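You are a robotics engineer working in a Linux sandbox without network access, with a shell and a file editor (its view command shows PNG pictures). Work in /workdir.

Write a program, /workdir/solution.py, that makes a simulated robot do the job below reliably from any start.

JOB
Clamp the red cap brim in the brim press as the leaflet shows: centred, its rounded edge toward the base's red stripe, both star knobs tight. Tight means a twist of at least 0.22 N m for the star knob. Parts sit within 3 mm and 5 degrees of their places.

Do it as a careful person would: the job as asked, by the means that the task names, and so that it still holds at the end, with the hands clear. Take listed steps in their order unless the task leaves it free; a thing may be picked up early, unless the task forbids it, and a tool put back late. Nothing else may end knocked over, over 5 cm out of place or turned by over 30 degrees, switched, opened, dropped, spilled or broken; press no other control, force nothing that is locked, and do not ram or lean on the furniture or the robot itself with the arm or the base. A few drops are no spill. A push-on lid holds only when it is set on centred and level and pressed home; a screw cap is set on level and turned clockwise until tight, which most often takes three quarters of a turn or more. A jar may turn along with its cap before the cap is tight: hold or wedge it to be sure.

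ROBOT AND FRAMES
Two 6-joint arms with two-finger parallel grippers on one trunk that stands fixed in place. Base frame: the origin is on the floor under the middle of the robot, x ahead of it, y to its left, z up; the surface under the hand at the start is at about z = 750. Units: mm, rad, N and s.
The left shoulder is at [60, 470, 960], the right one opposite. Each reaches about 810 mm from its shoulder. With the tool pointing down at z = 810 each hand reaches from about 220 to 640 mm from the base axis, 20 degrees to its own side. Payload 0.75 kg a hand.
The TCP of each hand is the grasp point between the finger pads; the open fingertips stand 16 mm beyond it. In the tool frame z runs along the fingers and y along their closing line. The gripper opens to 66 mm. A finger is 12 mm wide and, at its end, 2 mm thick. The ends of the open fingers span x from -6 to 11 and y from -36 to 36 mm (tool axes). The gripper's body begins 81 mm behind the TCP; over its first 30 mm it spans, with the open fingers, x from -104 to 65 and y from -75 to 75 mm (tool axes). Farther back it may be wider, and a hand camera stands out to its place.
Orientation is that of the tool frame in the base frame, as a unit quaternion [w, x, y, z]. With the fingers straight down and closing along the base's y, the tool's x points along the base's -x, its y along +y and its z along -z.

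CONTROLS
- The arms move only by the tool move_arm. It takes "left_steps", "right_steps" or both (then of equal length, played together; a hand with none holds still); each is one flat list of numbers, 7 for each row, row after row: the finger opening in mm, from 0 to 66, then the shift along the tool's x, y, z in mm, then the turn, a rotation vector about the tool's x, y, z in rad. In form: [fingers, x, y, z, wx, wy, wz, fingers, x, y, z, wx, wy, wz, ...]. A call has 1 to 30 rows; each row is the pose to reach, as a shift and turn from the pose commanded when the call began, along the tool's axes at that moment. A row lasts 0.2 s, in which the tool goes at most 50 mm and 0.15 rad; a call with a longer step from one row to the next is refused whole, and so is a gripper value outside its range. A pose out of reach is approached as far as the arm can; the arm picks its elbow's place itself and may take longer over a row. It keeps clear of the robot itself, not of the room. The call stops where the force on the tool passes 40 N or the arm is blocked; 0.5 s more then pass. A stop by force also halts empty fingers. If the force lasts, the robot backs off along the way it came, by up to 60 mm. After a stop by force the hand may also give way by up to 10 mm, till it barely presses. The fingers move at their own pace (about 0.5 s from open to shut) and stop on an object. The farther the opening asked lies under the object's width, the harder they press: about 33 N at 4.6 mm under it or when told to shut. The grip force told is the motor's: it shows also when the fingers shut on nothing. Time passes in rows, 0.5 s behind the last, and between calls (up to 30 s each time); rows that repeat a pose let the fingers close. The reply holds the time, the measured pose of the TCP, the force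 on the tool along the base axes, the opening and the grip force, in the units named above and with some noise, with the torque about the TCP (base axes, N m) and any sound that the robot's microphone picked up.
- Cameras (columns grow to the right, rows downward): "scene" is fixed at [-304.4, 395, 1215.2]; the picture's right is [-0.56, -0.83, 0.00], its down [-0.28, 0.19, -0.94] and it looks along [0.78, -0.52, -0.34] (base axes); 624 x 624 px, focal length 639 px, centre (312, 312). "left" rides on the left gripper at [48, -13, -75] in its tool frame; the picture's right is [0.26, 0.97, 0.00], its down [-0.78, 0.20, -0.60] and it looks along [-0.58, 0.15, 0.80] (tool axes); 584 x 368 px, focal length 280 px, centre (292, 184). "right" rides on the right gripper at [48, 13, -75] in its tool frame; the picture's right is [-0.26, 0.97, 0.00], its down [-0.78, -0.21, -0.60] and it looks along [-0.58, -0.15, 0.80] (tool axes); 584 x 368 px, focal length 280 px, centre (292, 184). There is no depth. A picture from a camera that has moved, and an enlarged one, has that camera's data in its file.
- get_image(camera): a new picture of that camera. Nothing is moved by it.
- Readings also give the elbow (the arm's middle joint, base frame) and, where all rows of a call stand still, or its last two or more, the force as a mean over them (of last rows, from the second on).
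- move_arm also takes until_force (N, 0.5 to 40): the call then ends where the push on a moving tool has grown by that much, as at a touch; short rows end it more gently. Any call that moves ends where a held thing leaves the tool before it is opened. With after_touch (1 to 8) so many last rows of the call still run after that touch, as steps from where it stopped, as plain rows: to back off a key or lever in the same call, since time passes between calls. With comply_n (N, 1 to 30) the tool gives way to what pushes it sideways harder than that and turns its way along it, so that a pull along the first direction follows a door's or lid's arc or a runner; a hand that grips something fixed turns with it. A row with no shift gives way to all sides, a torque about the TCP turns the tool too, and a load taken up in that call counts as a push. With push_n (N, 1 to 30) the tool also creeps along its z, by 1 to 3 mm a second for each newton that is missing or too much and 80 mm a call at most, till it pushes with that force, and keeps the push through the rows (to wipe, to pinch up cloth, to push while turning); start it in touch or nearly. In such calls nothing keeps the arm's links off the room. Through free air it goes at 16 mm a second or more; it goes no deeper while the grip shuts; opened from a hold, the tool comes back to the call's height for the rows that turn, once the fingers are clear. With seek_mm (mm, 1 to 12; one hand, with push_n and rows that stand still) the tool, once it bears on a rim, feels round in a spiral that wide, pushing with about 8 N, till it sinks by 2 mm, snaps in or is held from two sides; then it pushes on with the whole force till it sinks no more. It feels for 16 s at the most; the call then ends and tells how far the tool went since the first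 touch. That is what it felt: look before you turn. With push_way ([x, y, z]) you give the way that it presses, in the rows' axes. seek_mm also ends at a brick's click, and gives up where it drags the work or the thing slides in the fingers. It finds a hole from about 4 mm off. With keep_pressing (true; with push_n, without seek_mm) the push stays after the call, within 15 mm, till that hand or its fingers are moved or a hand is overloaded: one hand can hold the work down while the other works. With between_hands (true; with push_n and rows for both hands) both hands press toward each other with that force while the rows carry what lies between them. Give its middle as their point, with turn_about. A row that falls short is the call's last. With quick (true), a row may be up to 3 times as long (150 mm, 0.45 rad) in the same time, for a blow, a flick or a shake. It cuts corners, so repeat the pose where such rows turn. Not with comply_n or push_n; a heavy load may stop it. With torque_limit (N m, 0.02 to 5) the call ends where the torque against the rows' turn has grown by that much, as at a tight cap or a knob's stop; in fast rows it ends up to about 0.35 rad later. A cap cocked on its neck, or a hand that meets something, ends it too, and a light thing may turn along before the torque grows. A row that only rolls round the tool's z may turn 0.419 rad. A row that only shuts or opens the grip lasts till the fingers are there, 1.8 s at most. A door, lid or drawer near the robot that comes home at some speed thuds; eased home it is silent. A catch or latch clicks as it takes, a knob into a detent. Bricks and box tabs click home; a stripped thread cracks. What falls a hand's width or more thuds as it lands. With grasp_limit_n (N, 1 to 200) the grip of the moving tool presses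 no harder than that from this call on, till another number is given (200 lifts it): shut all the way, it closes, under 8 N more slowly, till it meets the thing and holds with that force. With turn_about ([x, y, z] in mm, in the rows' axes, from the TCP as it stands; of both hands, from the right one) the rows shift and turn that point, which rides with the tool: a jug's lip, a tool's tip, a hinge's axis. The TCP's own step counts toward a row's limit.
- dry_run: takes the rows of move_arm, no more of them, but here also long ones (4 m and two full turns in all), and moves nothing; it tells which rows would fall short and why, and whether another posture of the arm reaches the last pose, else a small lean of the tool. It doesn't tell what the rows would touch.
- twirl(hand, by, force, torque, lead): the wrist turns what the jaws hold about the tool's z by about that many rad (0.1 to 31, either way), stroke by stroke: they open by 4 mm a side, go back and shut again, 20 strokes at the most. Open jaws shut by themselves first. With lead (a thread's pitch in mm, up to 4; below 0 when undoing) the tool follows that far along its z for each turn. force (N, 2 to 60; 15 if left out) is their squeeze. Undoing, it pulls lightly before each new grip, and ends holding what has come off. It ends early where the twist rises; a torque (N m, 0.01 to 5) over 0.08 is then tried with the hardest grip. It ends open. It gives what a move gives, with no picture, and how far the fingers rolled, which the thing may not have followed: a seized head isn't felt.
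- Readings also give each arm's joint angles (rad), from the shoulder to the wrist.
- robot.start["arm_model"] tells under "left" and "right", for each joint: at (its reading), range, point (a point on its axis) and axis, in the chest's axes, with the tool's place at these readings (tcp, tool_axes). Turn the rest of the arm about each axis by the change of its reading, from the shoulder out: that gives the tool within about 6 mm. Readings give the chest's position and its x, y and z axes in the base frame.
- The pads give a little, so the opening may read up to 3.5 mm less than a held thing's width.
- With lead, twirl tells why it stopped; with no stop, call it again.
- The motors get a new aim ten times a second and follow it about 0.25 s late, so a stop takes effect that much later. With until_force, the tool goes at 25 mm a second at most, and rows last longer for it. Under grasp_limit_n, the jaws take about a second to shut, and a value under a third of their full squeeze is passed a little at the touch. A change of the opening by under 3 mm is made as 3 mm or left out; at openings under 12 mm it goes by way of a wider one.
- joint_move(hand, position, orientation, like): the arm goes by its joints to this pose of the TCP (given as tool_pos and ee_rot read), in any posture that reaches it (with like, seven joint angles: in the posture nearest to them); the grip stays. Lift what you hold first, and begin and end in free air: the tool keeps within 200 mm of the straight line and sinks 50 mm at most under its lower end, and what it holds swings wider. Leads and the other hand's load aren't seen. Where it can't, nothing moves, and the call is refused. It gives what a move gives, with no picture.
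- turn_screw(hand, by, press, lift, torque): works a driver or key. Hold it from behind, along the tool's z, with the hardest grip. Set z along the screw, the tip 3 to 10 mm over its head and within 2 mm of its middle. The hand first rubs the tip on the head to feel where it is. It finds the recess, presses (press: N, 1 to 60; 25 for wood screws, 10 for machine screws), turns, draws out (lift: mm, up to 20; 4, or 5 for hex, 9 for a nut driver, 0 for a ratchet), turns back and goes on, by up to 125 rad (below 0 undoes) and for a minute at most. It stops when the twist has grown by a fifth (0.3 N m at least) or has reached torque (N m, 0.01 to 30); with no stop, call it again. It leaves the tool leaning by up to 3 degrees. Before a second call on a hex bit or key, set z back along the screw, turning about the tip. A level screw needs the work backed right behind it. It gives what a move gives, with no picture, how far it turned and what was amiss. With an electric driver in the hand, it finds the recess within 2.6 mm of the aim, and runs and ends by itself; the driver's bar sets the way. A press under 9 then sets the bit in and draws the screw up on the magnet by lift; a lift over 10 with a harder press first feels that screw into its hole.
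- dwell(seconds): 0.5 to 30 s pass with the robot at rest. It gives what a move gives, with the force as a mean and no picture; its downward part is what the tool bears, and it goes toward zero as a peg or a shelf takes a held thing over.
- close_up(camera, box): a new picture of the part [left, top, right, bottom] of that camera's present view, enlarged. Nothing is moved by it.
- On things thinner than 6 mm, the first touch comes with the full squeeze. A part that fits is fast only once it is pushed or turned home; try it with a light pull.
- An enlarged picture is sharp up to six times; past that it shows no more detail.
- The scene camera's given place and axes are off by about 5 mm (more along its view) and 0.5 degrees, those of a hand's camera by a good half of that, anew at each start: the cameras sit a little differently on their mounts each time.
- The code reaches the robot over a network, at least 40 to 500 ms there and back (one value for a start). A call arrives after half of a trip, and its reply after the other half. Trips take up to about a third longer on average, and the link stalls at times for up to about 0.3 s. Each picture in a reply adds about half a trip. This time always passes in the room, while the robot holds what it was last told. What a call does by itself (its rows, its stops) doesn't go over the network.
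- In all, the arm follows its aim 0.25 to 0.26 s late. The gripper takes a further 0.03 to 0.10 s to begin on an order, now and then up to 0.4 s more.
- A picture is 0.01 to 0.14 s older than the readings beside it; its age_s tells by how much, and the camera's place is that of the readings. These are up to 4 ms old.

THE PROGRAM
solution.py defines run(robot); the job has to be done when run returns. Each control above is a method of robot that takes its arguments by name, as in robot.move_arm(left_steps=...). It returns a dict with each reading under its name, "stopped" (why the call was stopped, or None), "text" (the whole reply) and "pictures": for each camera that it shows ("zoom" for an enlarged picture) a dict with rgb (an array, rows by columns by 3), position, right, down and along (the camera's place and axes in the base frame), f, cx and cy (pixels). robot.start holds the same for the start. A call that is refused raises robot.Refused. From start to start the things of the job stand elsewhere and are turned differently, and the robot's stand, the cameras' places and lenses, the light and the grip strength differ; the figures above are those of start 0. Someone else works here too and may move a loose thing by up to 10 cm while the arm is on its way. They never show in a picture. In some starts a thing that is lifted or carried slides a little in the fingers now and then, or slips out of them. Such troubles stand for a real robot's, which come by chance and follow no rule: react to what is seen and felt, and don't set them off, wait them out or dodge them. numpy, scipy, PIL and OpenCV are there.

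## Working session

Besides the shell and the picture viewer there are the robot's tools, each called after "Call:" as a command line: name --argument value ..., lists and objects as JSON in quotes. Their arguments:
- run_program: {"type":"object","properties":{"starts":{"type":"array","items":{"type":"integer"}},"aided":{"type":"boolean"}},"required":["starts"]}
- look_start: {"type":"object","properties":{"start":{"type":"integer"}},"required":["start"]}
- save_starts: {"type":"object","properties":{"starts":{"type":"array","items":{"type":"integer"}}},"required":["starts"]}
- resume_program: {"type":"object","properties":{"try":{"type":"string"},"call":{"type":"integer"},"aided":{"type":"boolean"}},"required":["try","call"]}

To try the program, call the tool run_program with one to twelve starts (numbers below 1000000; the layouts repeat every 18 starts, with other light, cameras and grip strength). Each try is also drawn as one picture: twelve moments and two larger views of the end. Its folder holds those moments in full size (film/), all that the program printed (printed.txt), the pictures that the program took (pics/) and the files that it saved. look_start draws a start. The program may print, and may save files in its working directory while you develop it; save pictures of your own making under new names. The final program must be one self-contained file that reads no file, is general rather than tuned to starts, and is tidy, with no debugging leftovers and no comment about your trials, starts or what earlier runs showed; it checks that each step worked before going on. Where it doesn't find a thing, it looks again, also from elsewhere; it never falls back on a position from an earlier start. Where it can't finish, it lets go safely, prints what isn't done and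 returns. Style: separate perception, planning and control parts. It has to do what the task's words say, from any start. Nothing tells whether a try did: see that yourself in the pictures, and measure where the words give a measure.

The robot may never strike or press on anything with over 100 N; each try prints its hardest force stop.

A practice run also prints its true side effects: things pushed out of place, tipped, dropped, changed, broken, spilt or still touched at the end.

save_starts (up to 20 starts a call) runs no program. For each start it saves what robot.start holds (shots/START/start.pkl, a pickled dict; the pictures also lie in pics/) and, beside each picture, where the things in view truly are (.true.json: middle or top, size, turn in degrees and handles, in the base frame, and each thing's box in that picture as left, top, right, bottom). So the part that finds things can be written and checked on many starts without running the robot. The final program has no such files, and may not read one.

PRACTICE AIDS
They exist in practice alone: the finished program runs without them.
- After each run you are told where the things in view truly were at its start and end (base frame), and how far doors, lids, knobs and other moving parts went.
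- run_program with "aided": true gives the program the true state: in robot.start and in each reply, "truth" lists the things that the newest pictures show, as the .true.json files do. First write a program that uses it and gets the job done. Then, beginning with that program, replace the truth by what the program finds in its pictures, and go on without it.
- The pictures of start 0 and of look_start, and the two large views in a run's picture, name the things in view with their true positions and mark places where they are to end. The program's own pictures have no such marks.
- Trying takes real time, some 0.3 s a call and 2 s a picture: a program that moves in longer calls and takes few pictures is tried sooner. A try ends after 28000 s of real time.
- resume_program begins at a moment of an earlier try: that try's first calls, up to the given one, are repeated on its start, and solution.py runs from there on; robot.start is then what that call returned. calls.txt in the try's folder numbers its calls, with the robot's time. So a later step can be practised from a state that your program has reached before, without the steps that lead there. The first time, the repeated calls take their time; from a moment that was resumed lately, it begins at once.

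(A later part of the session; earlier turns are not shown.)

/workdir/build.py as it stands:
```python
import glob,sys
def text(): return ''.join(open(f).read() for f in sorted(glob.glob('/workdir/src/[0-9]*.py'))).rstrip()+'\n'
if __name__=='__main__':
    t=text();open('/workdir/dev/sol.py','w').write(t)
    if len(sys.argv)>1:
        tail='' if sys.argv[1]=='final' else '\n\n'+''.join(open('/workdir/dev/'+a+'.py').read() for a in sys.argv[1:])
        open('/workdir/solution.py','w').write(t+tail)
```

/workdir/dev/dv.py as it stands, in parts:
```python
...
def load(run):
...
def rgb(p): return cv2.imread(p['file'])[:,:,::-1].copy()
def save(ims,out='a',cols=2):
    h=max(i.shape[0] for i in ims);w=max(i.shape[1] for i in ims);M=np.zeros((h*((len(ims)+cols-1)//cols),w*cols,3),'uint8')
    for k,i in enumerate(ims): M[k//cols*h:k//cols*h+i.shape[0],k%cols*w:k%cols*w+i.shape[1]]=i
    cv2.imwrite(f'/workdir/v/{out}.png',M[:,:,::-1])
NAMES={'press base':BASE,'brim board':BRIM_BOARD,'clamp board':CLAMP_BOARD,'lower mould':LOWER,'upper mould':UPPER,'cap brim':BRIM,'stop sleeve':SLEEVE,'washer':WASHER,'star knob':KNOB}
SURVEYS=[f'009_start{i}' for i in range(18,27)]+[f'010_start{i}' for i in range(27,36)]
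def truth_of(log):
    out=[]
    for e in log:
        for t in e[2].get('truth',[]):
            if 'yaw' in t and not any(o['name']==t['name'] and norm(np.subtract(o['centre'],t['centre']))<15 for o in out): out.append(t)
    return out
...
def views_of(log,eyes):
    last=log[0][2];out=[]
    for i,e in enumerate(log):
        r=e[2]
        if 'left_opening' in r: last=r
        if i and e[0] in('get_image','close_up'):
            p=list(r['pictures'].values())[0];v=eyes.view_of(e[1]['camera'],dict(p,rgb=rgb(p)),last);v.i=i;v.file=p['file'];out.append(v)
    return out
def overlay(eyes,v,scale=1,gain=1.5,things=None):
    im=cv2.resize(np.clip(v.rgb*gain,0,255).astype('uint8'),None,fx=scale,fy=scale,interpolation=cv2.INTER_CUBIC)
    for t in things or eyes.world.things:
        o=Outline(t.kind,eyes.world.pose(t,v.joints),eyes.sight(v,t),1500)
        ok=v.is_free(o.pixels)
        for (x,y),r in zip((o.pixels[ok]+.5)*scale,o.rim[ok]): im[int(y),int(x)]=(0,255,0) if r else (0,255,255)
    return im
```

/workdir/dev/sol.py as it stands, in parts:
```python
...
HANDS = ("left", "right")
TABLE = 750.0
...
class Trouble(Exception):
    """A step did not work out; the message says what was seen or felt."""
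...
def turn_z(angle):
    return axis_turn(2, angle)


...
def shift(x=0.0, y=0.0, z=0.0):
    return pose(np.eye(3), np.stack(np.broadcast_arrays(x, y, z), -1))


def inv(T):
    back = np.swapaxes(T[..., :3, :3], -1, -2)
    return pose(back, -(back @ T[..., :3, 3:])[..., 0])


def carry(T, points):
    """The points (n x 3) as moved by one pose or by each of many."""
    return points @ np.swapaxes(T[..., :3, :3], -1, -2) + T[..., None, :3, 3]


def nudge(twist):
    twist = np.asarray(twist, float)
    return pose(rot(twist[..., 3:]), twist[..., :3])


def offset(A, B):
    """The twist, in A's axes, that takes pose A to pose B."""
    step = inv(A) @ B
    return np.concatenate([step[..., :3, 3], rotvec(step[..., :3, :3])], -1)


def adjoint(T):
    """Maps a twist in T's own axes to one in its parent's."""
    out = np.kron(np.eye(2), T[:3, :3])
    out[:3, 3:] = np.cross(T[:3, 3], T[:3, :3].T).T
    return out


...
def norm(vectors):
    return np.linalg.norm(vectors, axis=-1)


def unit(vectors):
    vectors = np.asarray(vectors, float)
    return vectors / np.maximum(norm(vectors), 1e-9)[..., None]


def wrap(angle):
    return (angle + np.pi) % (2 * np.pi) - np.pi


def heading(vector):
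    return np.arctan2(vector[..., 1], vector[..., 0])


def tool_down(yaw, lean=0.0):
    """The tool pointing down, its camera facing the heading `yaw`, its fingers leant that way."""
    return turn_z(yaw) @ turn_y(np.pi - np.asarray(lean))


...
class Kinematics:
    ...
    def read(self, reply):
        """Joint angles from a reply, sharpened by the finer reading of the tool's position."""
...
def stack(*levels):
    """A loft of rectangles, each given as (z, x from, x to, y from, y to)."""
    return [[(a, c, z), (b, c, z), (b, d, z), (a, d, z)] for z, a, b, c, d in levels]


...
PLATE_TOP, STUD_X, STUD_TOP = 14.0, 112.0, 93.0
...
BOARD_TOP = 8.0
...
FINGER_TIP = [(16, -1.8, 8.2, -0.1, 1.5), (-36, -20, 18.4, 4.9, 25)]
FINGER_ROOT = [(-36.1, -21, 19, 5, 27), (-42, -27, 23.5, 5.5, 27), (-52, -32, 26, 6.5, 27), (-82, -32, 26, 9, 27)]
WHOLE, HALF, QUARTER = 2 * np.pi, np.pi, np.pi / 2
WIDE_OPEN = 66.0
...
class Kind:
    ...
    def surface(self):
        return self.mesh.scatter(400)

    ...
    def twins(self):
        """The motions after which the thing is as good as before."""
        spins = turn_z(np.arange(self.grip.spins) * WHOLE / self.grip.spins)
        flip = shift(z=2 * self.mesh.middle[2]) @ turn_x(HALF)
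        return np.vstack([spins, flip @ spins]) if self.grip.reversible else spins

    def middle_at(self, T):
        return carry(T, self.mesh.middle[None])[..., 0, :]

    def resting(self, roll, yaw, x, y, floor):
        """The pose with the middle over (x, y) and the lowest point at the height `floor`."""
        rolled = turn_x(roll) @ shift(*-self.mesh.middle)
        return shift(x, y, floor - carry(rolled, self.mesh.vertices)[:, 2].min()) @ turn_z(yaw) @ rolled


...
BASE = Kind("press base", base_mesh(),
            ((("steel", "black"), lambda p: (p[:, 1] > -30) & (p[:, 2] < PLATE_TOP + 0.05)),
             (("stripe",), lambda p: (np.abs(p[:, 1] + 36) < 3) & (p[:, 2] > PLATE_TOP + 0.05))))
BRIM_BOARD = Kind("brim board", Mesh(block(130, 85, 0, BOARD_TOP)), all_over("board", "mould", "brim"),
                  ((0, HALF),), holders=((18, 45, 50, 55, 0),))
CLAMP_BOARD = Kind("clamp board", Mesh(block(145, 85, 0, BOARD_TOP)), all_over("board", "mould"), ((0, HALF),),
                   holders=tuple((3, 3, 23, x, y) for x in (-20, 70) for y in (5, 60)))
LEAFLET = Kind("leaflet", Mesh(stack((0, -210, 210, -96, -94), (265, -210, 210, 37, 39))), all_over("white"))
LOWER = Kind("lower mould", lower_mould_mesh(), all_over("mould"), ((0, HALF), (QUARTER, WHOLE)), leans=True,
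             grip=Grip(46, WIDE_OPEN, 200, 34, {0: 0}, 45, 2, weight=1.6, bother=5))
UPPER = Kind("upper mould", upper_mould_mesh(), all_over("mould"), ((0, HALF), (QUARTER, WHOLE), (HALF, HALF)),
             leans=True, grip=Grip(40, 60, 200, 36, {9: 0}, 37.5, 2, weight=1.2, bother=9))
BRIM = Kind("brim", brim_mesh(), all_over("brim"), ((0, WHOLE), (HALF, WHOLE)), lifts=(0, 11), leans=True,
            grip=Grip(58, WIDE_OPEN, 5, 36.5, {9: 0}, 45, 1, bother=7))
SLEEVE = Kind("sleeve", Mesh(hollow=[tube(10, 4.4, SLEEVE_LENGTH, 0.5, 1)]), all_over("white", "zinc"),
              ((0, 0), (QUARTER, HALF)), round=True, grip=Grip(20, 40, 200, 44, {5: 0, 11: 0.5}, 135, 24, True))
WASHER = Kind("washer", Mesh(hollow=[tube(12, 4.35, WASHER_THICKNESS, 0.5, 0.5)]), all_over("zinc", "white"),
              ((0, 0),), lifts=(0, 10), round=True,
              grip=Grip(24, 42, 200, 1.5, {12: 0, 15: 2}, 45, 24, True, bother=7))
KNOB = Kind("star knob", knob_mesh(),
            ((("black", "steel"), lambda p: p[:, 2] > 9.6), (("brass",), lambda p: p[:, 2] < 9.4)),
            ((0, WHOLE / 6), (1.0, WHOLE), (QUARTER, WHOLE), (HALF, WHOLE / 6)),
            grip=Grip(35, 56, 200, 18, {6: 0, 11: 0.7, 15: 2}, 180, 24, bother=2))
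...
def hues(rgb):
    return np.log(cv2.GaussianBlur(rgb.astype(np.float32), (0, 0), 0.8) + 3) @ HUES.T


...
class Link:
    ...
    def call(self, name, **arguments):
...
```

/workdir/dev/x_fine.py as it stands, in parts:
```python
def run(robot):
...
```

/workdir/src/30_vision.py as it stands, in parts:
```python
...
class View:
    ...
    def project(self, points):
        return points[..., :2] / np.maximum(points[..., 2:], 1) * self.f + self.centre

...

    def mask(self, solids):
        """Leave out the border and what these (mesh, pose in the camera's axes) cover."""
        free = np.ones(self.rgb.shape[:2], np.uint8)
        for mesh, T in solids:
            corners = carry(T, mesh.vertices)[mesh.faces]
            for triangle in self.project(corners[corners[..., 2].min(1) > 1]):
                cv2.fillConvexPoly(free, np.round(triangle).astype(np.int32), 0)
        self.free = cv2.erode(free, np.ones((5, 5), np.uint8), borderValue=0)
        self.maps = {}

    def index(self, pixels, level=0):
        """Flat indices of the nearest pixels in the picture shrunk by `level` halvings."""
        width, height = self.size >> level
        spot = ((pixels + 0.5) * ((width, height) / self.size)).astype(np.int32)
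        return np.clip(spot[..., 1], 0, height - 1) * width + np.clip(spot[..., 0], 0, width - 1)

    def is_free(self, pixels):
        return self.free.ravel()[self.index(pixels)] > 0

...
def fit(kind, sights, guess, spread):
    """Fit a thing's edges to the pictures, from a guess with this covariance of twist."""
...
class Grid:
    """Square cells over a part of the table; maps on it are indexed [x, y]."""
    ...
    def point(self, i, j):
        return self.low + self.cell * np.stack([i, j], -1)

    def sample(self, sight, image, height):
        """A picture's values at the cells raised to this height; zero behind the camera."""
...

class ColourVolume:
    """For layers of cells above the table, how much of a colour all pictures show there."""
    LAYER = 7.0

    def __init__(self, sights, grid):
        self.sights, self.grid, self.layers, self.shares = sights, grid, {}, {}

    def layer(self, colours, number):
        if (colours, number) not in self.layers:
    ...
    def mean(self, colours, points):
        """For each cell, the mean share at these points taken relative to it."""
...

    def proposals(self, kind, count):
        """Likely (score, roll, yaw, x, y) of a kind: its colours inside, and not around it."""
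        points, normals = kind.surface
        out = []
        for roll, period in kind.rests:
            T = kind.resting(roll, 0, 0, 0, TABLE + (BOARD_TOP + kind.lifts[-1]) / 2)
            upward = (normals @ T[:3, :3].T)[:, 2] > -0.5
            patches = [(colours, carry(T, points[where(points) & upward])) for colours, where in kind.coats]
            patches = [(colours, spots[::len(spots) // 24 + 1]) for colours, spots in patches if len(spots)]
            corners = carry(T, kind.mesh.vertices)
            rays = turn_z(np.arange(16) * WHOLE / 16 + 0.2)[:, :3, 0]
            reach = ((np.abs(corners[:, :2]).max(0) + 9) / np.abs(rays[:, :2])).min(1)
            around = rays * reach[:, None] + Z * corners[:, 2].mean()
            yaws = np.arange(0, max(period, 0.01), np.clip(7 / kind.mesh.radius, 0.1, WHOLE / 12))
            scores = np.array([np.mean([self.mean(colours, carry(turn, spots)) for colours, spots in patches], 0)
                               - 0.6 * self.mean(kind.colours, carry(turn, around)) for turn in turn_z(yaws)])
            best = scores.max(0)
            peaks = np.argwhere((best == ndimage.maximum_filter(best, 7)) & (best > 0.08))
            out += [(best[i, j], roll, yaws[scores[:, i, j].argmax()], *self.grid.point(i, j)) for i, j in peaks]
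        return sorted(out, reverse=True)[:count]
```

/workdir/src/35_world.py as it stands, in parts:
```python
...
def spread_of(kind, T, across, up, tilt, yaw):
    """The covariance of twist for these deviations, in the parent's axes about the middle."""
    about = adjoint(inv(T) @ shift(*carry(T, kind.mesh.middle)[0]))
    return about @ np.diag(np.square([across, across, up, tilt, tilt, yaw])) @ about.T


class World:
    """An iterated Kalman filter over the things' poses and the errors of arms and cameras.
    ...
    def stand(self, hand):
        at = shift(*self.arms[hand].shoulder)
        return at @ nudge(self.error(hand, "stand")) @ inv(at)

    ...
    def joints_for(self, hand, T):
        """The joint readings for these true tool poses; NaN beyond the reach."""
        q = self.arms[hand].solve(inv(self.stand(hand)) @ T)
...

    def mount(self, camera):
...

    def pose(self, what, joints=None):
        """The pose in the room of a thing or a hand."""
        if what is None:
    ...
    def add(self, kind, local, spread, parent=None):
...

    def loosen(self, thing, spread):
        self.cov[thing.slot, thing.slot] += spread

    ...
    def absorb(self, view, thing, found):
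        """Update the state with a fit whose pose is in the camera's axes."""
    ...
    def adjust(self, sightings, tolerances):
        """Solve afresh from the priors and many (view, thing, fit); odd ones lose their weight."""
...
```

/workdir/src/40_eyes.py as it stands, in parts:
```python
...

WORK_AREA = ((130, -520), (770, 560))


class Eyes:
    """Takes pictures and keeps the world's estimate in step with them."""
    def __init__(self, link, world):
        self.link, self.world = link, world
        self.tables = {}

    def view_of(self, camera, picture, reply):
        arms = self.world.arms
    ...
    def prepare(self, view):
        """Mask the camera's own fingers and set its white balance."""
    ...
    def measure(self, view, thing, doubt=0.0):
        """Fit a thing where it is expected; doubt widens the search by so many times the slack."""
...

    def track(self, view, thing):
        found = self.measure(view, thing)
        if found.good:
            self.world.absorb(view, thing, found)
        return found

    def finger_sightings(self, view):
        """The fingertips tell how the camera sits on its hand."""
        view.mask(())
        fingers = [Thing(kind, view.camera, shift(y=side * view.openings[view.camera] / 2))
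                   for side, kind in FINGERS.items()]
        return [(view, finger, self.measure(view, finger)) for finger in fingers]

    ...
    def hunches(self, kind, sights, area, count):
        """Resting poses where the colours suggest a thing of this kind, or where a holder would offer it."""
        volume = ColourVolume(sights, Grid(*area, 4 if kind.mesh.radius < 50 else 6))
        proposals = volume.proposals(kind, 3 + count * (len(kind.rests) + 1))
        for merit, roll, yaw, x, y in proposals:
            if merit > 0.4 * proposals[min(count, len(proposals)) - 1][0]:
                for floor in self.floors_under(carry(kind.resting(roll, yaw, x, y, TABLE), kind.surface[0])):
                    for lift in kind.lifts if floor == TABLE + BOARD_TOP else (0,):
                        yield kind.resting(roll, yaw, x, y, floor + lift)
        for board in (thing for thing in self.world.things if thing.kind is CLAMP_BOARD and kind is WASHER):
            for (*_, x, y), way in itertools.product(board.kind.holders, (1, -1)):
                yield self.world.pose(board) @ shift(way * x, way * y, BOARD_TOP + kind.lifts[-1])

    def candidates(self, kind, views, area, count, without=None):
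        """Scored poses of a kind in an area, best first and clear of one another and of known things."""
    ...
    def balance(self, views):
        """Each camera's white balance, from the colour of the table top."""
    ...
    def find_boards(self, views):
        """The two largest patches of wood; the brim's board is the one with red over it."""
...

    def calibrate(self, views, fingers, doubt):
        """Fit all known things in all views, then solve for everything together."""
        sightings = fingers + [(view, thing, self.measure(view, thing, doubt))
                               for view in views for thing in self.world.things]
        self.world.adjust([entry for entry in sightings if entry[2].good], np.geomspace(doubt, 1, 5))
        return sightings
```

View /workdir/v/a.png

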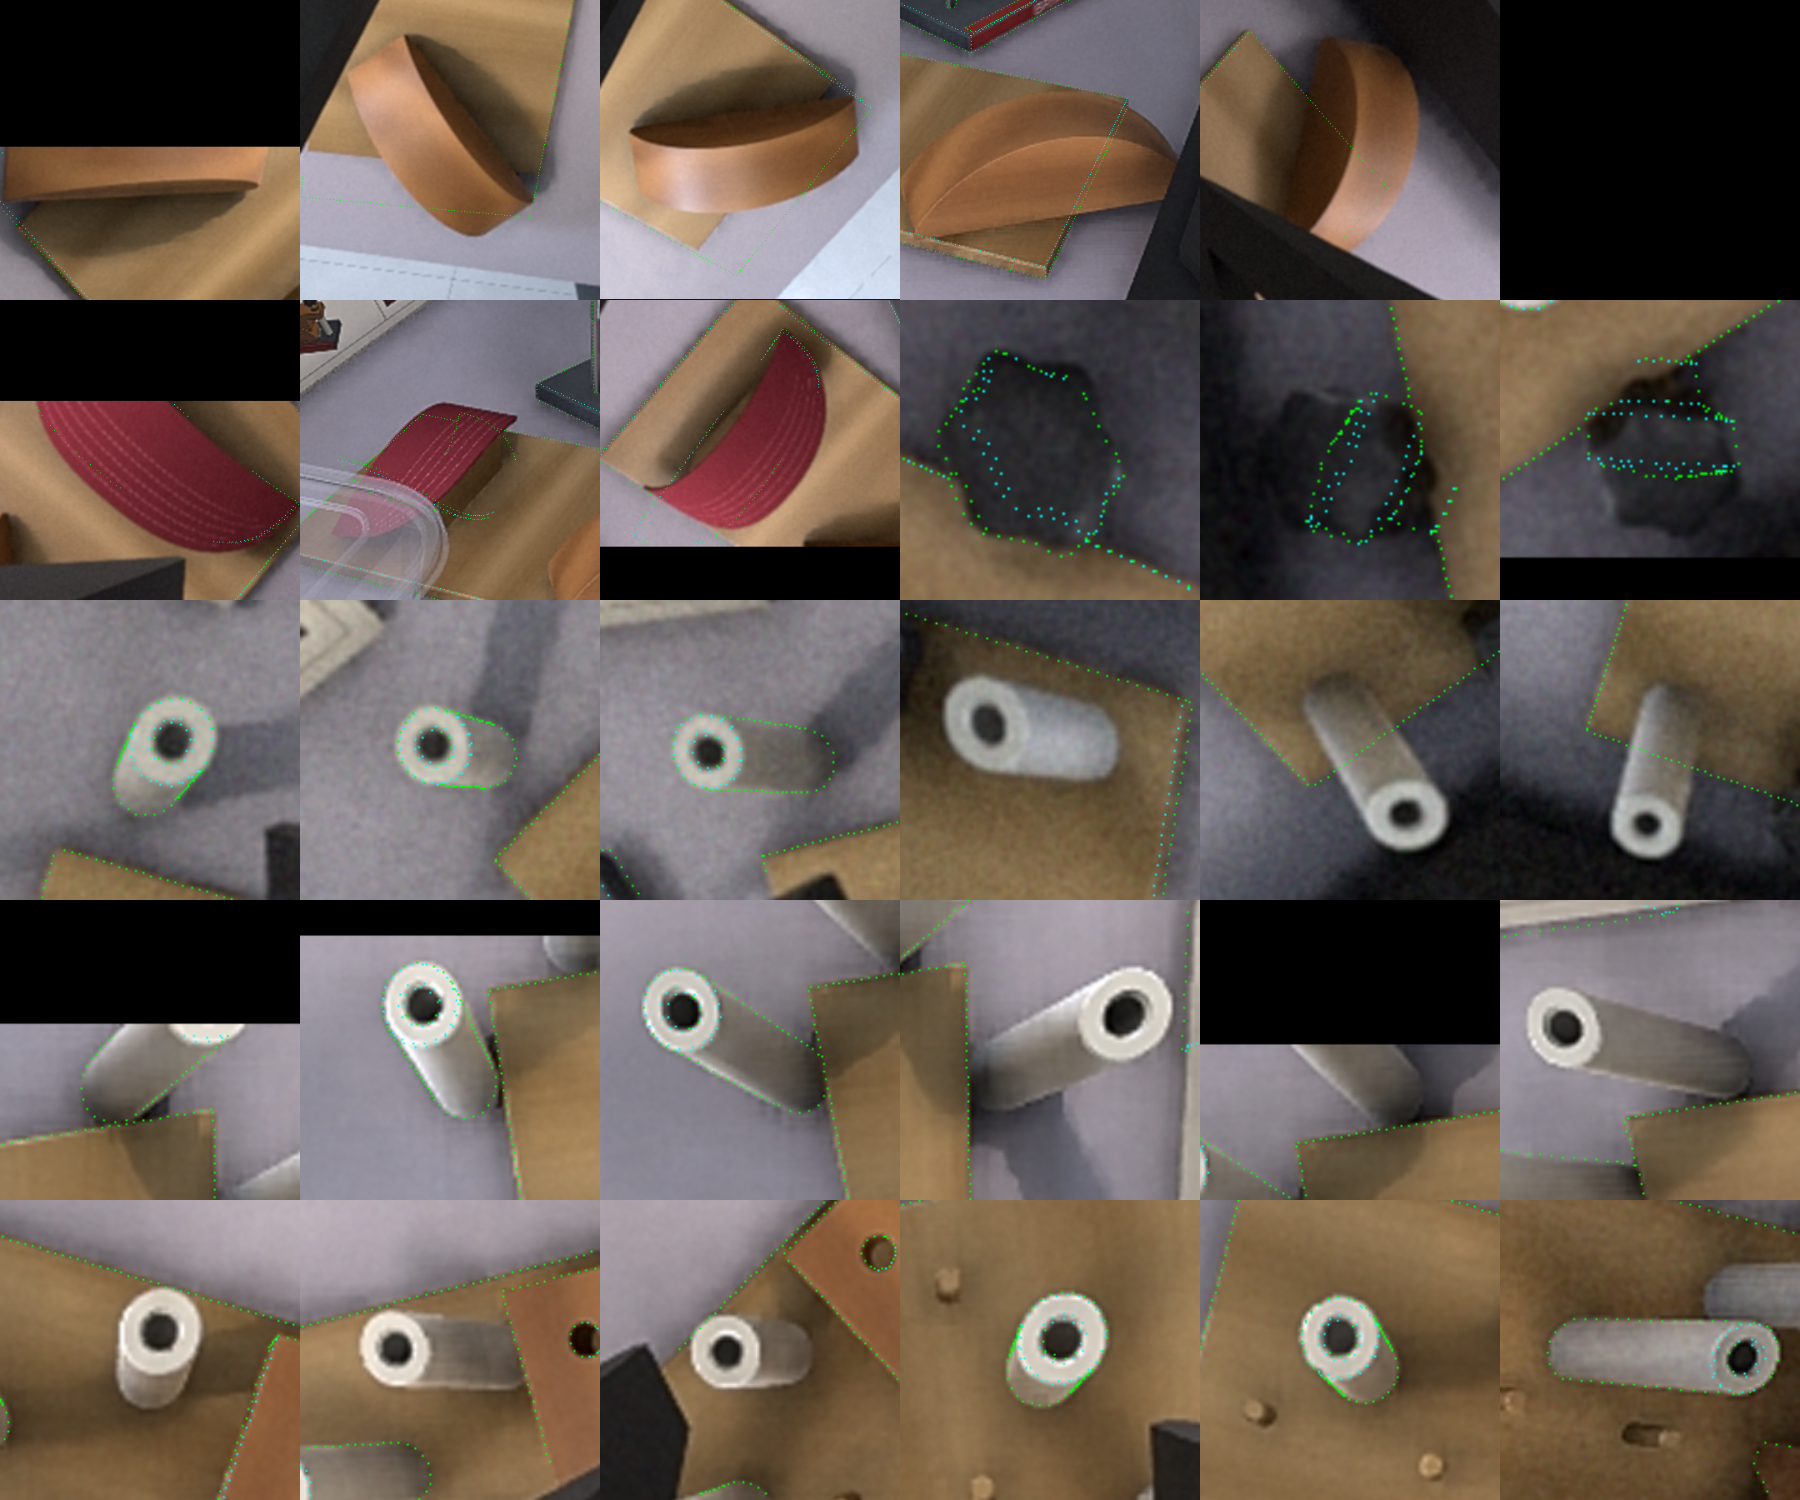

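```bash
cd /workdir && cat > src/50_planning.py <<'EOF'


# ======================================================================================
# Planning: what is in the way, and how the arms get past it
# ======================================================================================

def finger_points(*openings):
    """Points along the fingers' long edges and faces."""
    levels = np.array(FINGER_TIP + FINGER_ROOT)[::-1]
    z = np.array([16, 12, 7, 1, -6, -15, -25, -36, -50, -66])
    back, front, inner, outer = (np.interp(z, levels[:, 0], column) for column in levels.T[1:])
    edges = [(back, inner), (front, inner), (back, outer), (front, outer), ((back + front) / 2, outer)]
    return np.vstack([np.c_[x, side * (y + opening / 2), z][:10 if i == 0 else 2]
                      for i, opening in enumerate(openings) for x, y in edges for side in (1, -1)])


# Centres of 12 mm balls that fill out the near side of the gripper's body and its cameras.
BODY_POINTS = np.array([(x, y, -93) for x in np.linspace(-92, 53, 8) for y in np.linspace(-63, 63, 7)]
                       + [(x, y, z) for x, z in ((-120, -125), (-120, -150), (55, -125)) for y in (-25, 0, 25)])


class Terrain:
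    """The heights of all that stands on the table. What was not seen to be bare counts as clutter."""

    CLUTTER = 90.0
    MARGINS = ((0, 12), (2, 16), (4, 22), (8, 30), (16, 36), (28, 44))   # of fingers and of BODY_POINTS

    def __init__(self, world, known, without=None):
        self.heights = np.full(TABLE_GRID.shape, TABLE, np.float32)
        for thing in world.things:
            if thing is not without and thing.parent not in HANDS:
                points = carry(world.pose(thing), thing.kind.cloud)
                np.maximum.at(self.heights, TABLE_GRID.index(points), points[:, 2].astype(np.float32))
        self.heights = cv2.morphologyEx(self.heights, cv2.MORPH_CLOSE, np.ones((3, 3), np.uint8))
        self.heights[~known] = np.maximum(self.heights[~known], TABLE + self.CLUTTER)
        self.maps = {}

    def grown(self, margin):
        if margin not in self.maps:
            self.maps[margin] = cv2.dilate(self.heights, disc(margin / TABLE_GRID.cell)) + margin - 1.5
        return self.maps[margin]

    def room(self, tools, near_points):
        """How many of the margins the gripper keeps at each pose; `near_points` ride with the tool."""
        tools, kept = tools.astype(np.float32), True
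        for points, margins in zip((near_points, BODY_POINTS), zip(*self.MARGINS)):
            points = carry(tools, points.astype(np.float32))
            cells = np.ravel_multi_index(TABLE_GRID.index(points), TABLE_GRID.shape)
            kept = kept & np.array([(points[..., 2] > self.grown(m).ravel()[cells]).all(-1) for m in margins])
        return kept.sum(0)

    @cached_property
    def free_radius(self):
        """How far each cell lies from the nearest step in height."""
        steps = cv2.morphologyEx(self.heights, cv2.MORPH_GRADIENT, np.ones((3, 3), np.uint8)) > 1.5
        return ndimage.distance_transform_edt(~steps & (self.heights < TABLE + BOARD_TOP + 2)) * TABLE_GRID.cell


class Reach:
    """What one arm can reach, and by which way."""

    def __init__(self, world, hand):
        self.world, self.hand, self.model = world, hand, world.arms[hand]

    @property
    def shoulder(self):
        return carry(self.world.stand(self.hand), self.model.shoulder[None])[0]

    def strain(self, tools):
        """What each tool pose costs the arm: little in mid range, infinite beyond it."""
        q = self.world.joints_for(self.hand, tools)
        bends = q[..., [2, 4]]
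        fine = ((q > self.model.low + 0.12) & (q < self.model.high - 0.12)).all(-1) & (bends > 0.28).all(-1)
        return np.where(fine, 16 * (np.maximum(0.62 - bends, 0) ** 2).sum(-1) + 0.08 * q[..., 5] ** 2, np.inf)

    def raised(self, tool, heights):
        """The pose raised by each height, and drawn in where the arm is too short for that."""
        tools = shift(z=heights) @ tool
        wrist = carry(tools, np.array([[0, 0, -self.model.lengths[2]]]))[..., 0, :] - self.shoulder
        longest = max(0.975 * self.model.lengths[:2].sum(), norm(wrist[0]))
        excess = np.maximum(norm(wrist[:, :2]) - np.sqrt(longest ** 2 - wrist[:, 2] ** 2), 0)
        return shift(*(-excess[:, None] * unit(wrist[:, :2])).T) @ tools

    def line(self, start, end):
        """Joint readings that take the tool straight from one pose to another."""
        twist = offset(start, end)
        shares = np.linspace(0, 1, 2 + int(norm(twist[:3]) / 12))[1:, None]
        return self.checked(self.world.joints_for(self.hand, start @ nudge(shares * twist)))

    def checked(self, path):
        if not ((path > self.model.low + 0.03) & (path < self.model.high - 0.03)).all():
            raise Trouble(f"the way leads out of the {self.hand} arm's reach")
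        return path

    def route(self, goal, terrain, near_points):
        """Joint readings up, across and down to a tool pose, as low as leaves good room."""
        ends, options = (self.world.pose(self.hand), goal), []
        for level in max(end[2, 3] for end in ends) + np.array([0, 25, 50, 80, 120, 160]):
            up, down = (self.world.joints_for(self.hand, self.raised(end, np.linspace(0, level - end[2, 3], 5)))
                        for end in ends)
            path = np.vstack([up, down[::-1]])
            if ((path > self.model.low + 0.03) & (path < self.model.high - 0.03)).all():
                across = self.world.tool(self.hand, np.linspace(up[-1], down[-1], 60))
                options.append((terrain.room(across, near_points).min(), -level, path[1:]))
        room, _, path = max(options, key=lambda option: option[:2], default=(0, 0, None))
        if room < 3:
            raise Trouble(f"the {self.hand} arm finds no clear way")
        return path

    def viewpoints(self, view, points, need, count, terrain=None):
        """Tool poses whose pictures, masked like `view`, cover the points according to need."""
        x, y, z, yaw, lean = (a.ravel() for a in np.meshgrid(
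            np.arange(240, 530, 70), self.shoulder[1] - np.sign(self.shoulder[1]) * np.arange(0, 560, 60),
            [TABLE + 260] + [TABLE + 170] * (terrain is not None), np.arange(12) * WHOLE / 12, [-0.5, -0.25, 0, 0.3]))
        tools = shift(x, y, z) @ tool_down(yaw, lean)
        tools = tools[self.strain(tools) < 0.7]
        if terrain:
            tools = tools[terrain.room(tools, finger_points(WIDE_OPEN)) == len(terrain.MARGINS)]
        seen = carry(inv(tools @ self.world.mount(self.hand)), points)
        shown = view.is_free(view.project(seen)) * np.minimum(1, ((250 if terrain else 400) / norm(seen)) ** 3)
        chosen = []
        for _ in range(count):
            best = np.argmax(shown @ need)
            chosen.append(tools[best])
            need = need * (1 - 0.5 * shown[best])
            shown[norm(tools[:, :3, 3] - tools[best, :3, 3]) < 80] *= 0.7
            shown[best] = 0
        return chosen


# ======================================================================================
# Planning: grasps, and places to change them
# ======================================================================================

@dataclass(eq=False)
class Seat:
    """A place for a thing: its pose in `parent`, and heights above that pose."""
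    kind: Kind
    local: np.ndarray
    entry: float = 0.0      # where it may first touch on the way down
    drop: float = 1.0       # where it is let go
    parent: Thing = None
    thing: Thing = None     # what sits there


class Errand:
    """The cheapest way to get a thing to its seat, putting it down for a new grasp where need be."""

    ROOM_COSTS = np.array([np.inf, 5, 2, 0.7, 0, 0, 0])
    RISE = 25.0

    def __init__(self, world, reaches, terrain, thing, seat):
        self.world, self.reaches, self.terrain, self.thing, self.seat = world, reaches, terrain, thing, seat
        self.kind, self.grip = thing.kind, thing.kind.grip
        self.fingers = finger_points(self.grip.opening, self.grip.width + 6)

    def costs(self, poses, holds, rise):
        """For each hand, pose, twin and hold, the cost of having the tool there and `rise` above."""
        local = (self.kind.twins[:, None] @ holds).reshape(-1, 4, 4)
        down, slant = -poses[:, 2, :3] @ local[:, :3, 2].T, np.abs(poses[:, 2, :3] @ local[:, :3, 1].T)
        i, j = np.nonzero((down > 0.55) & (slant < np.maximum(slant.min(1, keepdims=True) + 0.05, 0.16)))
        tools = poses[i] @ local[j]
        cost = np.array([np.maximum(reach.strain(tools), reach.strain(shift(z=rise) @ tools))
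                         for reach in self.reaches.values()]) + 3 * np.arccos(np.minimum(down[i, j], 1)) ** 2
        for part in np.array_split(np.flatnonzero(np.isfinite(cost).any(0)), len(tools) // 4000 + 1):
            cost[:, part] += self.ROOM_COSTS[self.terrain.room(tools[part], self.fingers)]
        out = np.full((len(HANDS),) + down.shape, np.inf)
        out[:, i, j] = cost + 6 * slant[i, j]
        return out.reshape(len(HANDS), len(poses), -1, len(holds))

    def seat_costs(self, seat, holds):
        """As `costs`, at a seat. A knob goes on its stud only when held along the tool's axis."""
        T = shift(z=seat.drop + 1) @ self.world.pose(seat.parent) @ seat.local
        cost = self.costs(T[None], holds, max(seat.entry - seat.drop, 0) + self.RISE)[:, 0]
        if self.kind is KNOB and seat.parent:
            star = carry(inv(holds), np.array([[0, 0, self.grip.station]]))[:, 0]
            cost[..., (holds[:, 2, 2] > -np.cos(0.1)) | (np.abs(star[:, 0]) > 2.5)] = np.inf
        return cost

    @cached_property
    def stopovers(self):
        """Resting poses on free, flat places."""
        grid, free = TABLE_GRID, self.terrain.free_radius.copy()
        cells = grid.point(*np.indices(grid.shape))
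        free[np.min([norm(cells - reach.shoulder[:2]) for reach in self.reaches.values()], 0) > 600] = 0
        poses = []
        while len(poses) < 400 and free.max() > 32:
            best = np.unravel_index(np.argmax(np.minimum(free, 60) - np.abs(cells[..., 1] - self.midway) / 10
                                              - 100 * (free <= 32)), grid.shape)
            free[norm(cells - cells[best]) < 45] = 0
            for roll, period in self.kind.rests[:3 if self.kind is KNOB else 1]:
                yaws = np.arange(0, period - 0.01, WHOLE / 12) if roll or self.grip.spins < 3 else np.zeros(1)
                poses += list(self.kind.resting(roll, yaws, *cells[best], self.terrain.heights[best]))
        poses = np.reshape(poses, (-1, 4, 4))
        return poses[self.terrain.free_radius[grid.index(carry(poses, self.kind.surface[0]))].min(1) > 10]

    @property
    def midway(self):
        return self.world.pose(self.seat.parent)[1, 3]

    @cached_property
    def tables(self):
        """The cost of each hand and hold at each stopover, and the cost of going on from each."""
        holds, fees = self.grip.holds
        at = self.costs(shift(z=1) @ self.stopovers, holds, 50).min(2)
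        togo = self.seat_costs(self.seat, holds).min(1)
        for _ in range(2):
            onward = (at + (togo + fees)[:, None]).min((0, 2)) + self.grip.bother
            togo = np.minimum(togo, (at + onward[:, None]).min(1, initial=np.inf))
        return togo, onward

    def grasp(self, shunned=()):
        """The hand, and the tool's pose in the thing's axes, with which to take it up."""
        holds, fees = self.grip.holds
        T = self.world.pose(self.thing)
        level = turn_z(np.arctan2(-T[2, 0], T[2, 1]) * (self.grip.spins > 2 and abs(T[2, 2]) < 0.95))
        here = self.costs((T @ level)[None], holds, 50)[:, 0] + fees
        local = level @ self.kind.twins[:, None] @ holds
        for tool in shunned:
            here += 3 * (norm(offset(tool, T @ local.reshape(-1, 4, 4)) / np.repeat([25, 0.4], 3)) < 1
                         ).reshape(local.shape[:2])
        total = here + self.seat_costs(self.seat, holds).min(1)[:, None]
        if total.min() > here.min() + self.grip.bother + 1:
            total = here + self.tables[0][:, None]
        if np.isinf(total.min()):
            raise Trouble(f"no hand can bring the {self.kind.name} to its place")
        hand, twin, hold = np.unravel_index(total.argmin(), total.shape)
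        return HANDS[hand], local[twin, hold]

    def destination(self):
        """For the thing as it lies in the hand: the seat or a stopover, and the twin to set down there."""
        hand, holds = HANDS.index(self.thing.parent), inv(self.thing.local)[None]
        cost, seat = self.seat_costs(self.seat, holds)[hand, :, 0], self.seat
        if cost.min() > self.grip.bother + 1 and len(self.stopovers):
            others = self.costs(shift(z=1) @ self.stopovers, holds, 50)[hand, :, :, 0] + self.tables[1][:, None]
            if others.min() < cost.min():
                best = others.min(1).argmin()
                cost, seat = others[best], Seat(self.kind, self.stopovers[best])
        if np.isinf(cost.min()):
            raise Trouble(f"the {self.kind.name} cannot be set down as it is held")
        return seat, self.kind.twins[cost.argmin()]


# ======================================================================================
# Planning: a place for the base
# ======================================================================================

class BasePlanner:
    """The base is too heavy to lift, but slides when drawn by a stud. States are (x, y, yaw)."""

    UPRIGHT_REACH, DRAG_REACH = 560.0, 640.0   # from the shoulder, with the tool upright and leant
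    GYRATION, STEP = 111.0, 12.0
    RIM = np.array([(x, y, 0) for x in np.linspace(-135, 135, 9) for y in (-42, 0, 42) if y or abs(x) == 135])

    def __init__(self, world, reaches, terrain, seats):
        self.world, self.seats = world, seats
        self.shoulders = np.array([reach.shoulder[:2] for reach in reaches.values()])
        self.gap = ndimage.distance_transform_edt(terrain.heights < TABLE + 2) * TABLE_GRID.cell

    @staticmethod
    def lever(states, x):
        return np.asarray(x)[..., None] * np.stack([np.cos(states[:, 2]), np.sin(states[:, 2])], -1)

    def clearance(self, states):
        return self.gap[TABLE_GRID.index(carry(shift(*states.T[:2]) @ turn_z(states[:, 2]), self.RIM))].min(1)

    def awkwardness(self, states):
        """How far the tools would have to lean at the seats, and how many things would change hands."""
        total = np.maximum(25 - self.clearance(states), 0) / 15
        for seat in self.seats:
            ways = states[:, :2] + self.lever(states, seat.local[0, 3]) - self.shoulders[:, None]
            along = np.abs((ways * self.lever(states, 1)).sum(-1)) if seat.kind.grip.spins < 3 else norm(ways)
            with np.errstate(invalid="ignore"):
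                beyond = along - np.sqrt(self.UPRIGHT_REACH ** 2 - norm(ways) ** 2 + along ** 2 + 1e-6)
            beyond = np.nan_to_num(beyond, nan=500)
            cost = (np.maximum(beyond + 25, 0) / 25) ** 2 if seat.kind is KNOB else (np.maximum(beyond, 0) / 90) ** 2
            cost += np.maximum(beyond - (10 if seat.kind is KNOB else 110), 0)
            places = [self.world.pose(thing)[:2, 3] for thing in self.world.things if thing.kind is seat.kind]
            own = norm(self.shoulders - np.mean(places, 0)).argmin()
            total += np.minimum(cost[own], cost[1 - own] + seat.kind.grip.bother)
        return total

    def drags(self, start):
        """First drags (stud's x, shift) of the best plans of up to three drags; None is to stay."""
        states, spent, firsts = start[None], np.zeros(1), np.zeros((1, 3))
        tightest = min(self.clearance(states)[0] - 2, 8)
        plans = [(self.awkwardness(states), firsts)]
        for depth in range(3):
            index, stud, way = (a.ravel() for a in np.meshgrid(
                np.arange(len(states)), (-STUD_X, STUD_X), np.arange(24) * WHOLE / 24))
            states, spent, firsts, found = states[index], spent[index] + 1.5, firsts[index], []
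            step = self.STEP * np.c_[np.cos(way), np.sin(way)]
            hands = np.ones((len(states), len(HANDS)), bool)
            for count in range(1, 22):
                lever = self.lever(states, stud)
                hands &= norm((states[:, :2] + lever)[:, None] - self.shoulders) < self.DRAG_REACH
                turn = (lever[:, 0] * step[:, 1] - lever[:, 1] * step[:, 0]) / (STUD_X ** 2 + self.GYRATION ** 2)
                states = states + np.c_[lever + step, turn]
                states[:, :2] -= self.lever(states, stud)
                gap = self.clearance(states)
                spent = spent + self.STEP / 200 + (np.maximum(22 - gap, 0) / 25) ** 2
                firsts = firsts if depth else np.c_[stud, count * step]
                fine = (gap >= tightest) & hands.any(1)
                states, spent, firsts, stud, step, hands = (a[fine] for a in (states, spent, firsts, stud, step, hands))
                found.append((states, spent, firsts))
            states, spent, firsts = (np.concatenate(parts) for parts in zip(*found))
            order = np.argsort(spent)
            order = order[np.unique(np.round(states[order] / (8, 8, 0.06)), axis=0, return_index=True)[1]]
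            states, spent, firsts = states[order], spent[order], firsts[order]
            plans.append((spent + self.awkwardness(states), firsts))
            order = np.unique(np.r_[np.argsort(plans[-1][0])[:100], np.arange(0, len(spent), len(spent) // 250 + 1)])
            states, spent, firsts = states[order], spent[order], firsts[order]
        totals, firsts = (np.concatenate(parts) for parts in zip(*plans))
        order = np.argsort(totals)
        order = order[np.sort(np.unique(firsts[order], axis=0, return_index=True)[1])]
        return [(first[0], first[1:]) if first[0] else None for first in firsts[order[:40]]]
EOF
python - <<'EOF'
s=open('src/30_vision.py').read()
s=s.replace('''class ColourVolume:''','''def disc(radius):
    return cv2.getStructuringElement(cv2.MORPH_ELLIPSE, (2 * int(radius) + 1,) * 2)


class ColourVolume:''')
s=s.replace('''    def proposals(self, kind, count):''','''    def proposals(self, kind, count, allowed=True):''')
s=s.replace('''            best = scores.max(0)
''','''            best = scores.max(0) * allowed
''')
open('src/30_vision.py','w').write(s)

s=open('src/40_eyes.py').read()
s=s.replace('''WORK_AREA = ((130, -520), (770, 560))
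''','''WORK_AREA = ((130, -520), (770, 560))
TABLE_GRID = Grid((0, -700), (1000, 760), 2)
''')
s=s.replace('''        self.tables = {}

''','''        self.tables, self.fingers = {}, []
        self.known = np.zeros(TABLE_GRID.shape, bool)

    def look(self, camera):
        return self.view_of(camera, self.link.call("get_image", camera=camera)["pictures"][camera], self.link.reply)

''')
a=s.index('    def track(');b=s.index('    def finger_sightings(')
s=s[:a]+'''    def observe(self, camera):
        """Take a picture and update all that it shows, the largest things first. Gives the fits."""
        view, fits = self.look(camera), {}
        for thing in sorted(self.world.things, key=lambda thing: (thing.kind is not BASE, -thing.kind.mesh.radius)):
            fits[thing] = self.measure(view, thing)
            if fits[thing].good:
                self.world.absorb(view, thing, fits[thing])
        return fits

'''+s[b:]
s=s.replace('''        volume = ColourVolume(sights, Grid(*area, 4 if kind.mesh.radius < 50 else 6))
        proposals = volume.proposals(kind, 3 + count * (len(kind.rests) + 1))
''','''        grid = Grid(*area, 4 if kind.mesh.radius < 50 else 6)
        cells = np.dstack([grid.point(*np.indices(grid.shape)), np.full(grid.shape, TABLE)])
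        allowed = np.ones(grid.shape, bool)
        for leaflet in (thing for thing in self.world.things if thing.kind is LEAFLET):
            local = carry(inv(self.world.pose(leaflet)), cells)
            allowed &= (np.abs(local[..., 0]) > 215) | (local[..., 1] < -100)
        proposals = ColourVolume(sights, grid).proposals(kind, 4 + count * (len(kind.rests) + 2), allowed)
''')
a=s.index('    def calibrate(')
s=s[:a]+'''    def find_leaflet(self, views):
        """The large white sheet that faces the robot."""
        sights = [self.sight(view) for view in views]
        volume = ColourVolume(sights, Grid((400, -450), (1000, 500), 12))
        sheet = LEAFLET.surface[0][LEAFLET.surface[0][:, 2] < 150][::3]
        yaws = np.linspace(-0.7, 0.7, 15) - QUARTER
        margin = np.array([(x, -125, 0) for x in range(-200, 201, 25)])
        scores = np.array([volume.mean(("white",), carry(shift(z=TABLE) @ turn_z(yaw), sheet))
                           - volume.mean(("white",), carry(shift(z=TABLE) @ turn_z(yaw), margin)) for yaw in yaws])
        yaw, i, j = np.unravel_index(scores.argmax(), scores.shape)
        T = shift(*volume.grid.point(i, j), TABLE) @ turn_z(yaws[yaw])
        for size in (25, 8):
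            T = fit(LEAFLET, sights, T, spread_of(LEAFLET, T, size, 0.2, 0.001, size / 200)).pose
        self.world.add(LEAFLET, T, spread_of(LEAFLET, T, 5, 0.2, 0.001, 0.03))

    def find(self, kind, views, count):
        for _, T in self.candidates(kind, views, WORK_AREA, count)[:count]:
            self.world.add(kind, *found_at(kind, T))

    def calibrate(self, views, doubt):
        """Fit all known things in all views, then solve for everything together."""
        sightings = self.fingers + [(view, thing, self.measure(view, thing, doubt))
                                    for view in views for thing in self.world.things]
        self.world.adjust([entry for entry in sightings if entry[2].good], np.geomspace(doubt, 1, 5))
        return sightings

    def find_landmarks(self, views):
        """Set up the cameras and find the boards."""
        for hand in HANDS:
            self.fingers += max((self.finger_sightings(view) for view in views if view.camera == hand),
                                key=lambda sightings: sum(found.match for *_, found in sightings))
        self.world.adjust(self.fingers, (1, 1))
        for _ in range(2):
            for view in views:
                self.prepare(view)
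            self.balance(views)
        self.find_boards(views)

    def find_all(self, views):
        """Calibrate on the large things, then find the small ones."""
        for doubt in (8, 5):
            self.calibrate(views, doubt)
        for kinds in ((BASE, BRIM), (LOWER, UPPER)):
            for kind in kinds:
                self.find(kind, views, 1)
            self.calibrate(views, 3)
        self.find_leaflet(views)
        for kind in (KNOB, SLEEVE, WASHER):
            self.find(kind, views, 2)
        self.calibrate(views, 2)
        self.turn_boards()
        self.chart(views)

    def turn_boards(self):
        """A board looks the same after half a turn; what it offers shows where its holders are."""
        for board_kind, kind in ((BRIM_BOARD, BRIM), (CLAMP_BOARD, WASHER)):
            for board in (thing for thing in self.world.things if thing.kind is board_kind):
                holders = np.array(board_kind.holders)[:, 3:]
                places = np.array([(inv(board.local) @ thing.local)[:2, 3]
                                   for thing in self.world.things if thing.kind is kind]).reshape(-1, 1, 2)
                if norm(places + holders).min(initial=99) < norm(places - holders).min(initial=99):
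                    self.world.redefine(board, turn_z(HALF))

    def chart(self, views):
        """Mark as known the cells that show bare table, and those under and close to known things."""
        seen, bare = np.zeros((2,) + TABLE_GRID.shape)
        for view in views:
            sight = self.sight(view)
            free = view.free * view.uncovered(sight.solids)
            tint = (hues(view.rgb) - view.table) / (1.1, 0.06, 0.06)
            seen += TABLE_GRID.sample(sight, free.astype(np.float32), TABLE)
            bare += TABLE_GRID.sample(sight, (free * (norm(tint) < 1)).astype(np.float32), TABLE)
        covered = np.zeros(TABLE_GRID.shape, np.uint8)
        for thing in self.world.things:
            covered[TABLE_GRID.index(carry(self.world.pose(thing), thing.kind.cloud))] = 1
        known = cv2.dilate(covered, disc(7)) | ((bare > 0.5 * seen) & (seen > 0.5))
        self.known |= cv2.morphologyEx(known, cv2.MORPH_CLOSE, disc(8)) > 0


def found_at(kind, T):
    """The pose and covariance with which a thing that was just found enters the estimate."""
    if kind is BASE:
        T = kind.resting(0, heading(T[:3, 0]), *T[:2, 3], TABLE)
        return T, spread_of(kind, T, 4, 0.2, 0.001, 0.03)
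    return T, spread_of(kind, T, 3, 3, 0.08 if kind.leans else 0.03, 0.05 + 1 / kind.mesh.radius)
'''
open('src/40_eyes.py','w').write(s)

s=open('src/30_vision.py').read()
a=s.index('    def mask(self');b=s.index('    def index(self, pixels')
s=s[:a]+'''    def uncovered(self, solids):
        """The pixels off the border that none of these (mesh, pose in the camera's axes) cover."""
        free = np.ones(self.rgb.shape[:2], np.uint8)
        for mesh, T in solids:
            corners = carry(T, mesh.vertices)[mesh.faces]
            for triangle in self.project(corners[corners[..., 2].min(1) > 1]):
                cv2.fillConvexPoly(free, np.round(triangle).astype(np.int32), 0)
        return cv2.erode(free, np.ones((5, 5), np.uint8), borderValue=0)

    def mask(self, solids):
        self.free, self.maps = self.uncovered(solids), {}

'''+s[b:]
open('src/30_vision.py','w').write(s)

s=open('src/35_world.py').read()
s=s.replace('''    def loosen(''','''    def redefine(self, thing, twin):
        """Take other axes for a thing that looks the same in them."""
        thing.local = thing.local @ twin
        self.cov[thing.slot] = adjoint(inv(twin)) @ self.cov[thing.slot]
        self.cov[:, thing.slot] = self.cov[:, thing.slot] @ adjoint(inv(twin)).T

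    def loosen(''')
open('src/35_world.py','w').write(s)
EOF
python build.py; cd dev; cat > u5.py <<'EOF'
from dv import *
def err(W,t,tr):
    T=W.pose(t);c=t.kind.middle_at(T);best=min([x for x in tr if NAMES.get(x['name']) is t.kind],key=lambda x:norm(x['centre'][:2]-c[:2]),default=None)
    return (c[:2]-best['centre'][:2],best) if best else (None,None)
def judge(W,tr):
    bad=[];d=np.median([err(W,t,tr)[0] for t in W.things if err(W,t,tr)[1]],0)
    for t in W.things:
        e,b=err(W,t,tr)
        if b is None: continue
        e=e-d;T=W.pose(t);tilt=np.degrees(np.arccos(T[2,2]));z=carry(T,t.kind.mesh.vertices)[:,2].max()
        if t.kind is LEAFLET: e=(T[:2,3]-b['centre'][:2]-d)/2
        dyaw=abs(wrap(heading(T[:3,0])-np.radians(b['yaw']))) if t.kind in(BASE,BRIM,LEAFLET) else 0
        if norm(e)>8 or abs(tilt-b['tilt'])>6 or dyaw>.1 or (abs(z-b['foot_top_z'][1])>7 and 'board' not in t.kind.name): bad.append((t.kind.name,e.round().tolist(),round(tilt),b['tilt'],round(z),b['foot_top_z']))
    return bad
def survey(run,verbose=False):
    log=load(run);W=World(log[0][2]);E=Eyes(None,W);V=views_of(log,E);tr=truth_of(log);t0=time.time();msg=[run.split('start')[1]]
    c0=E.candidates
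    def cand(k,v,a,n,**kw):
        C=c0(k,v,a,n,**kw);msg.append(k.name[:3]+' '+'/'.join('%d'%(100*c[0]) for c in C[:n+1]));return C
    E.candidates=cand
    E.find_landmarks(V);E.find_all(V)
    print(*msg,'%.0fs'%(time.time()-t0),len(W.things),judge(W,tr),flush=True)
    return W,E,V
if __name__=='__main__':
    for a in sys.argv[1:]:
        W,E,V=survey(SURVEYS[int(a)])
        pickle.dump((W.errors,[(t.kind.name,t.local) for t in W.things],E.tables),open('cal_%s.pkl'%a,'wb'));np.save('known_%s.npy'%a,np.packbits(E.known))
    if len(sys.argv)==2: save([overlay(E,v) for v in V[1:5]+V[7:11]])
EOF
sed -i "s/'star knob':KNOB}/'star knob':KNOB,'brim press leaflet':LEAFLET}/" dv.py
export OMP_NUM_THREADS=1 OPENBLAS_NUM_THREADS=1 && (python u5.py 0 2 4 6 8 10 12 14 16 > o1.txt 2>&1 &  python u5.py 1 3 5 7 9 11 13 15 17 > o2.txt 2>&1; wait); cat o1.txt o2.txt | sort | cut -c1-320
```

```text
18 pre 52/28 bri 95 low 80/36 upp 74/30 sta 86/79/22 sle 94/92/43 was 89/80/43 37s 13 [('leaflet', [-3.0, 101.0], 0, 0, 1015, [750.0, 1015.0])]
19 pre 50/32 bri 91 low 86/43 upp 72/28 sta 85/70/24 sle 90/83/61 was 85/82/46 36s 13 []
20 pre 80/38 bri 86 low 91/51 upp 87/32 sta 84/81/30 sle 95/91/43 was 95/95/51 32s 13 [('leaflet', [42.0, -79.0], 0, 0, 1015, [750.0, 1015.0])]
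21 pre 62/33 bri 67 low 35/33 upp 72/43 sta 84/57/25 sle 89/82/46 was 93/88/54 32s 13 [('lower mould', [125.0, -518.0], 2, 0, 805, [758.0, 808.0]), ('leaflet', [-0.0, 90.0], 0, 0, 1015, [750.0, 1015.0])]
22 pre 52/13 bri 40 low 66/41 upp 73/34 sta 82/29/22 sle 89/87/47 was 98/97/46 33s 13 [('brim', [-2.0, 4.0], 164, 0, 816, [769.0, 807.0]), ('leaflet', [96.0, -214.0], 0, 0, 1015, [750.0, 1015.0]), ('star knob', [2.0, -3.0], 53, 0, 786, [750.0, 776.0])]
23 pre 53/14 bri 91 low 86/56 upp 74/44 sta 88/79/29 sle 96/87/49 was 94/93/51 30s 13 [('leaflet', [37.0, -204.0], 0, 0, 1015, [750.0, 1015.0])]
24 pre 55/19 bri 95 low 78/31 upp 74/28 sta 78/68/25 sle 78/71/40 was 86/80/41 35s 13 [('leaflet', [92.0, 192.0], 0, 0, 1015, [750.0, 1015.0])]
25 pre 63/31 bri 88/29 low 90/35 upp 84/28 sta 76/72/22 sle 92/90/63 was 93/92/35 30s 13 [('leaflet', [52.0, 143.0], 0, 0, 1015, [750.0, 1015.0])]
26 pre 63/22 bri 95/23 low 98/42 upp 74/24 sta 86/77/27 sle 82/67/52 was 96/95/34 35s 13 [('leaflet', [13.0, 125.0], 0, 0, 1015, [750.0, 1015.0])]
27 pre 49/33 bri 76 low 89/26 upp 63/25 sta 75/44/34 sle 69/53/53 was 95/93/28 33s 13 [('sleeve', [86.0, 155.0], 91, 0, 772, [750.0, 804.0])]
28 pre 59/25 bri 96 low 80/41 upp 82/27 sta 88/80/16 sle 92/76/41 was 97/88/48 36s 13 [('leaflet', [-14.0, 93.0], 0, 0, 1015, [750.0, 1015.0])]
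29 pre 67/21 bri 43/15 low 39/38 upp 61/28 sta 78/76/30 sle 71/48/42 was 83/81/30 34s 13 [('lower mould', [-2.0, -30.0], 97, 13, 809, [750.0, 809.0]), ('leaflet', [46.0, 152.0], 0, 0, 1015, [750.0, 1015.0]), ('sleeve', [-380.0, -316.0], 89, 0, 766, [750.0, 804.0])]
30 pre 60/21 bri 92 low 96/46 upp 84/42 sta 87/79/26 sle 92/85/46 was 95/94/46 31s 13 [('leaflet', [31.0, -166.0], 0, 0, 1015, [750.0, 1015.0])]
31 pre 69/20 bri 94 low 95/33 upp 78/24 sta 88/82/18 sle 93/83/47 was 93/90/58 32s 13 [('leaflet', [-19.0, 102.0], 0, 0, 1015, [750.0, 1015.0])]
32 pre 48/18 bri 94 low 91/46 upp 83/30 sta 84/77/32 sle 89/78/46 was 94/91/36 30s 13 [('leaflet', [10.0, 22.0], 0, 0, 1017, [750.0, 1015.0])]
33 pre 55/34 bri 73 low 78/34 upp 83/27 sta 90/83/21 sle 91/84/39 was 89/89/41 30s 13 [('leaflet', [45.0, -163.0], 0, 0, 1015, [750.0, 1015.0])]
34 pre 50/24 bri 92 low 86/38 upp 74/30 sta 76/75/21 sle 91/86/52 was 89/85/44 29s 13 [('leaflet', [6.0, 43.0], 0, 0, 1018, [750.0, 1015.0])]
35 pre 75/28 bri 92 low 90/41 upp 87/34 sta 82/77/21 sle 96/44/41 was 94/94/54 29s 13 [('leaflet', [-3.0, 124.0], 0, 0, 1015, [750.0, 1015.0]), ('sleeve', [-306.0, -165.0], 90, 0, 764, [758.0, 812.0])]
```

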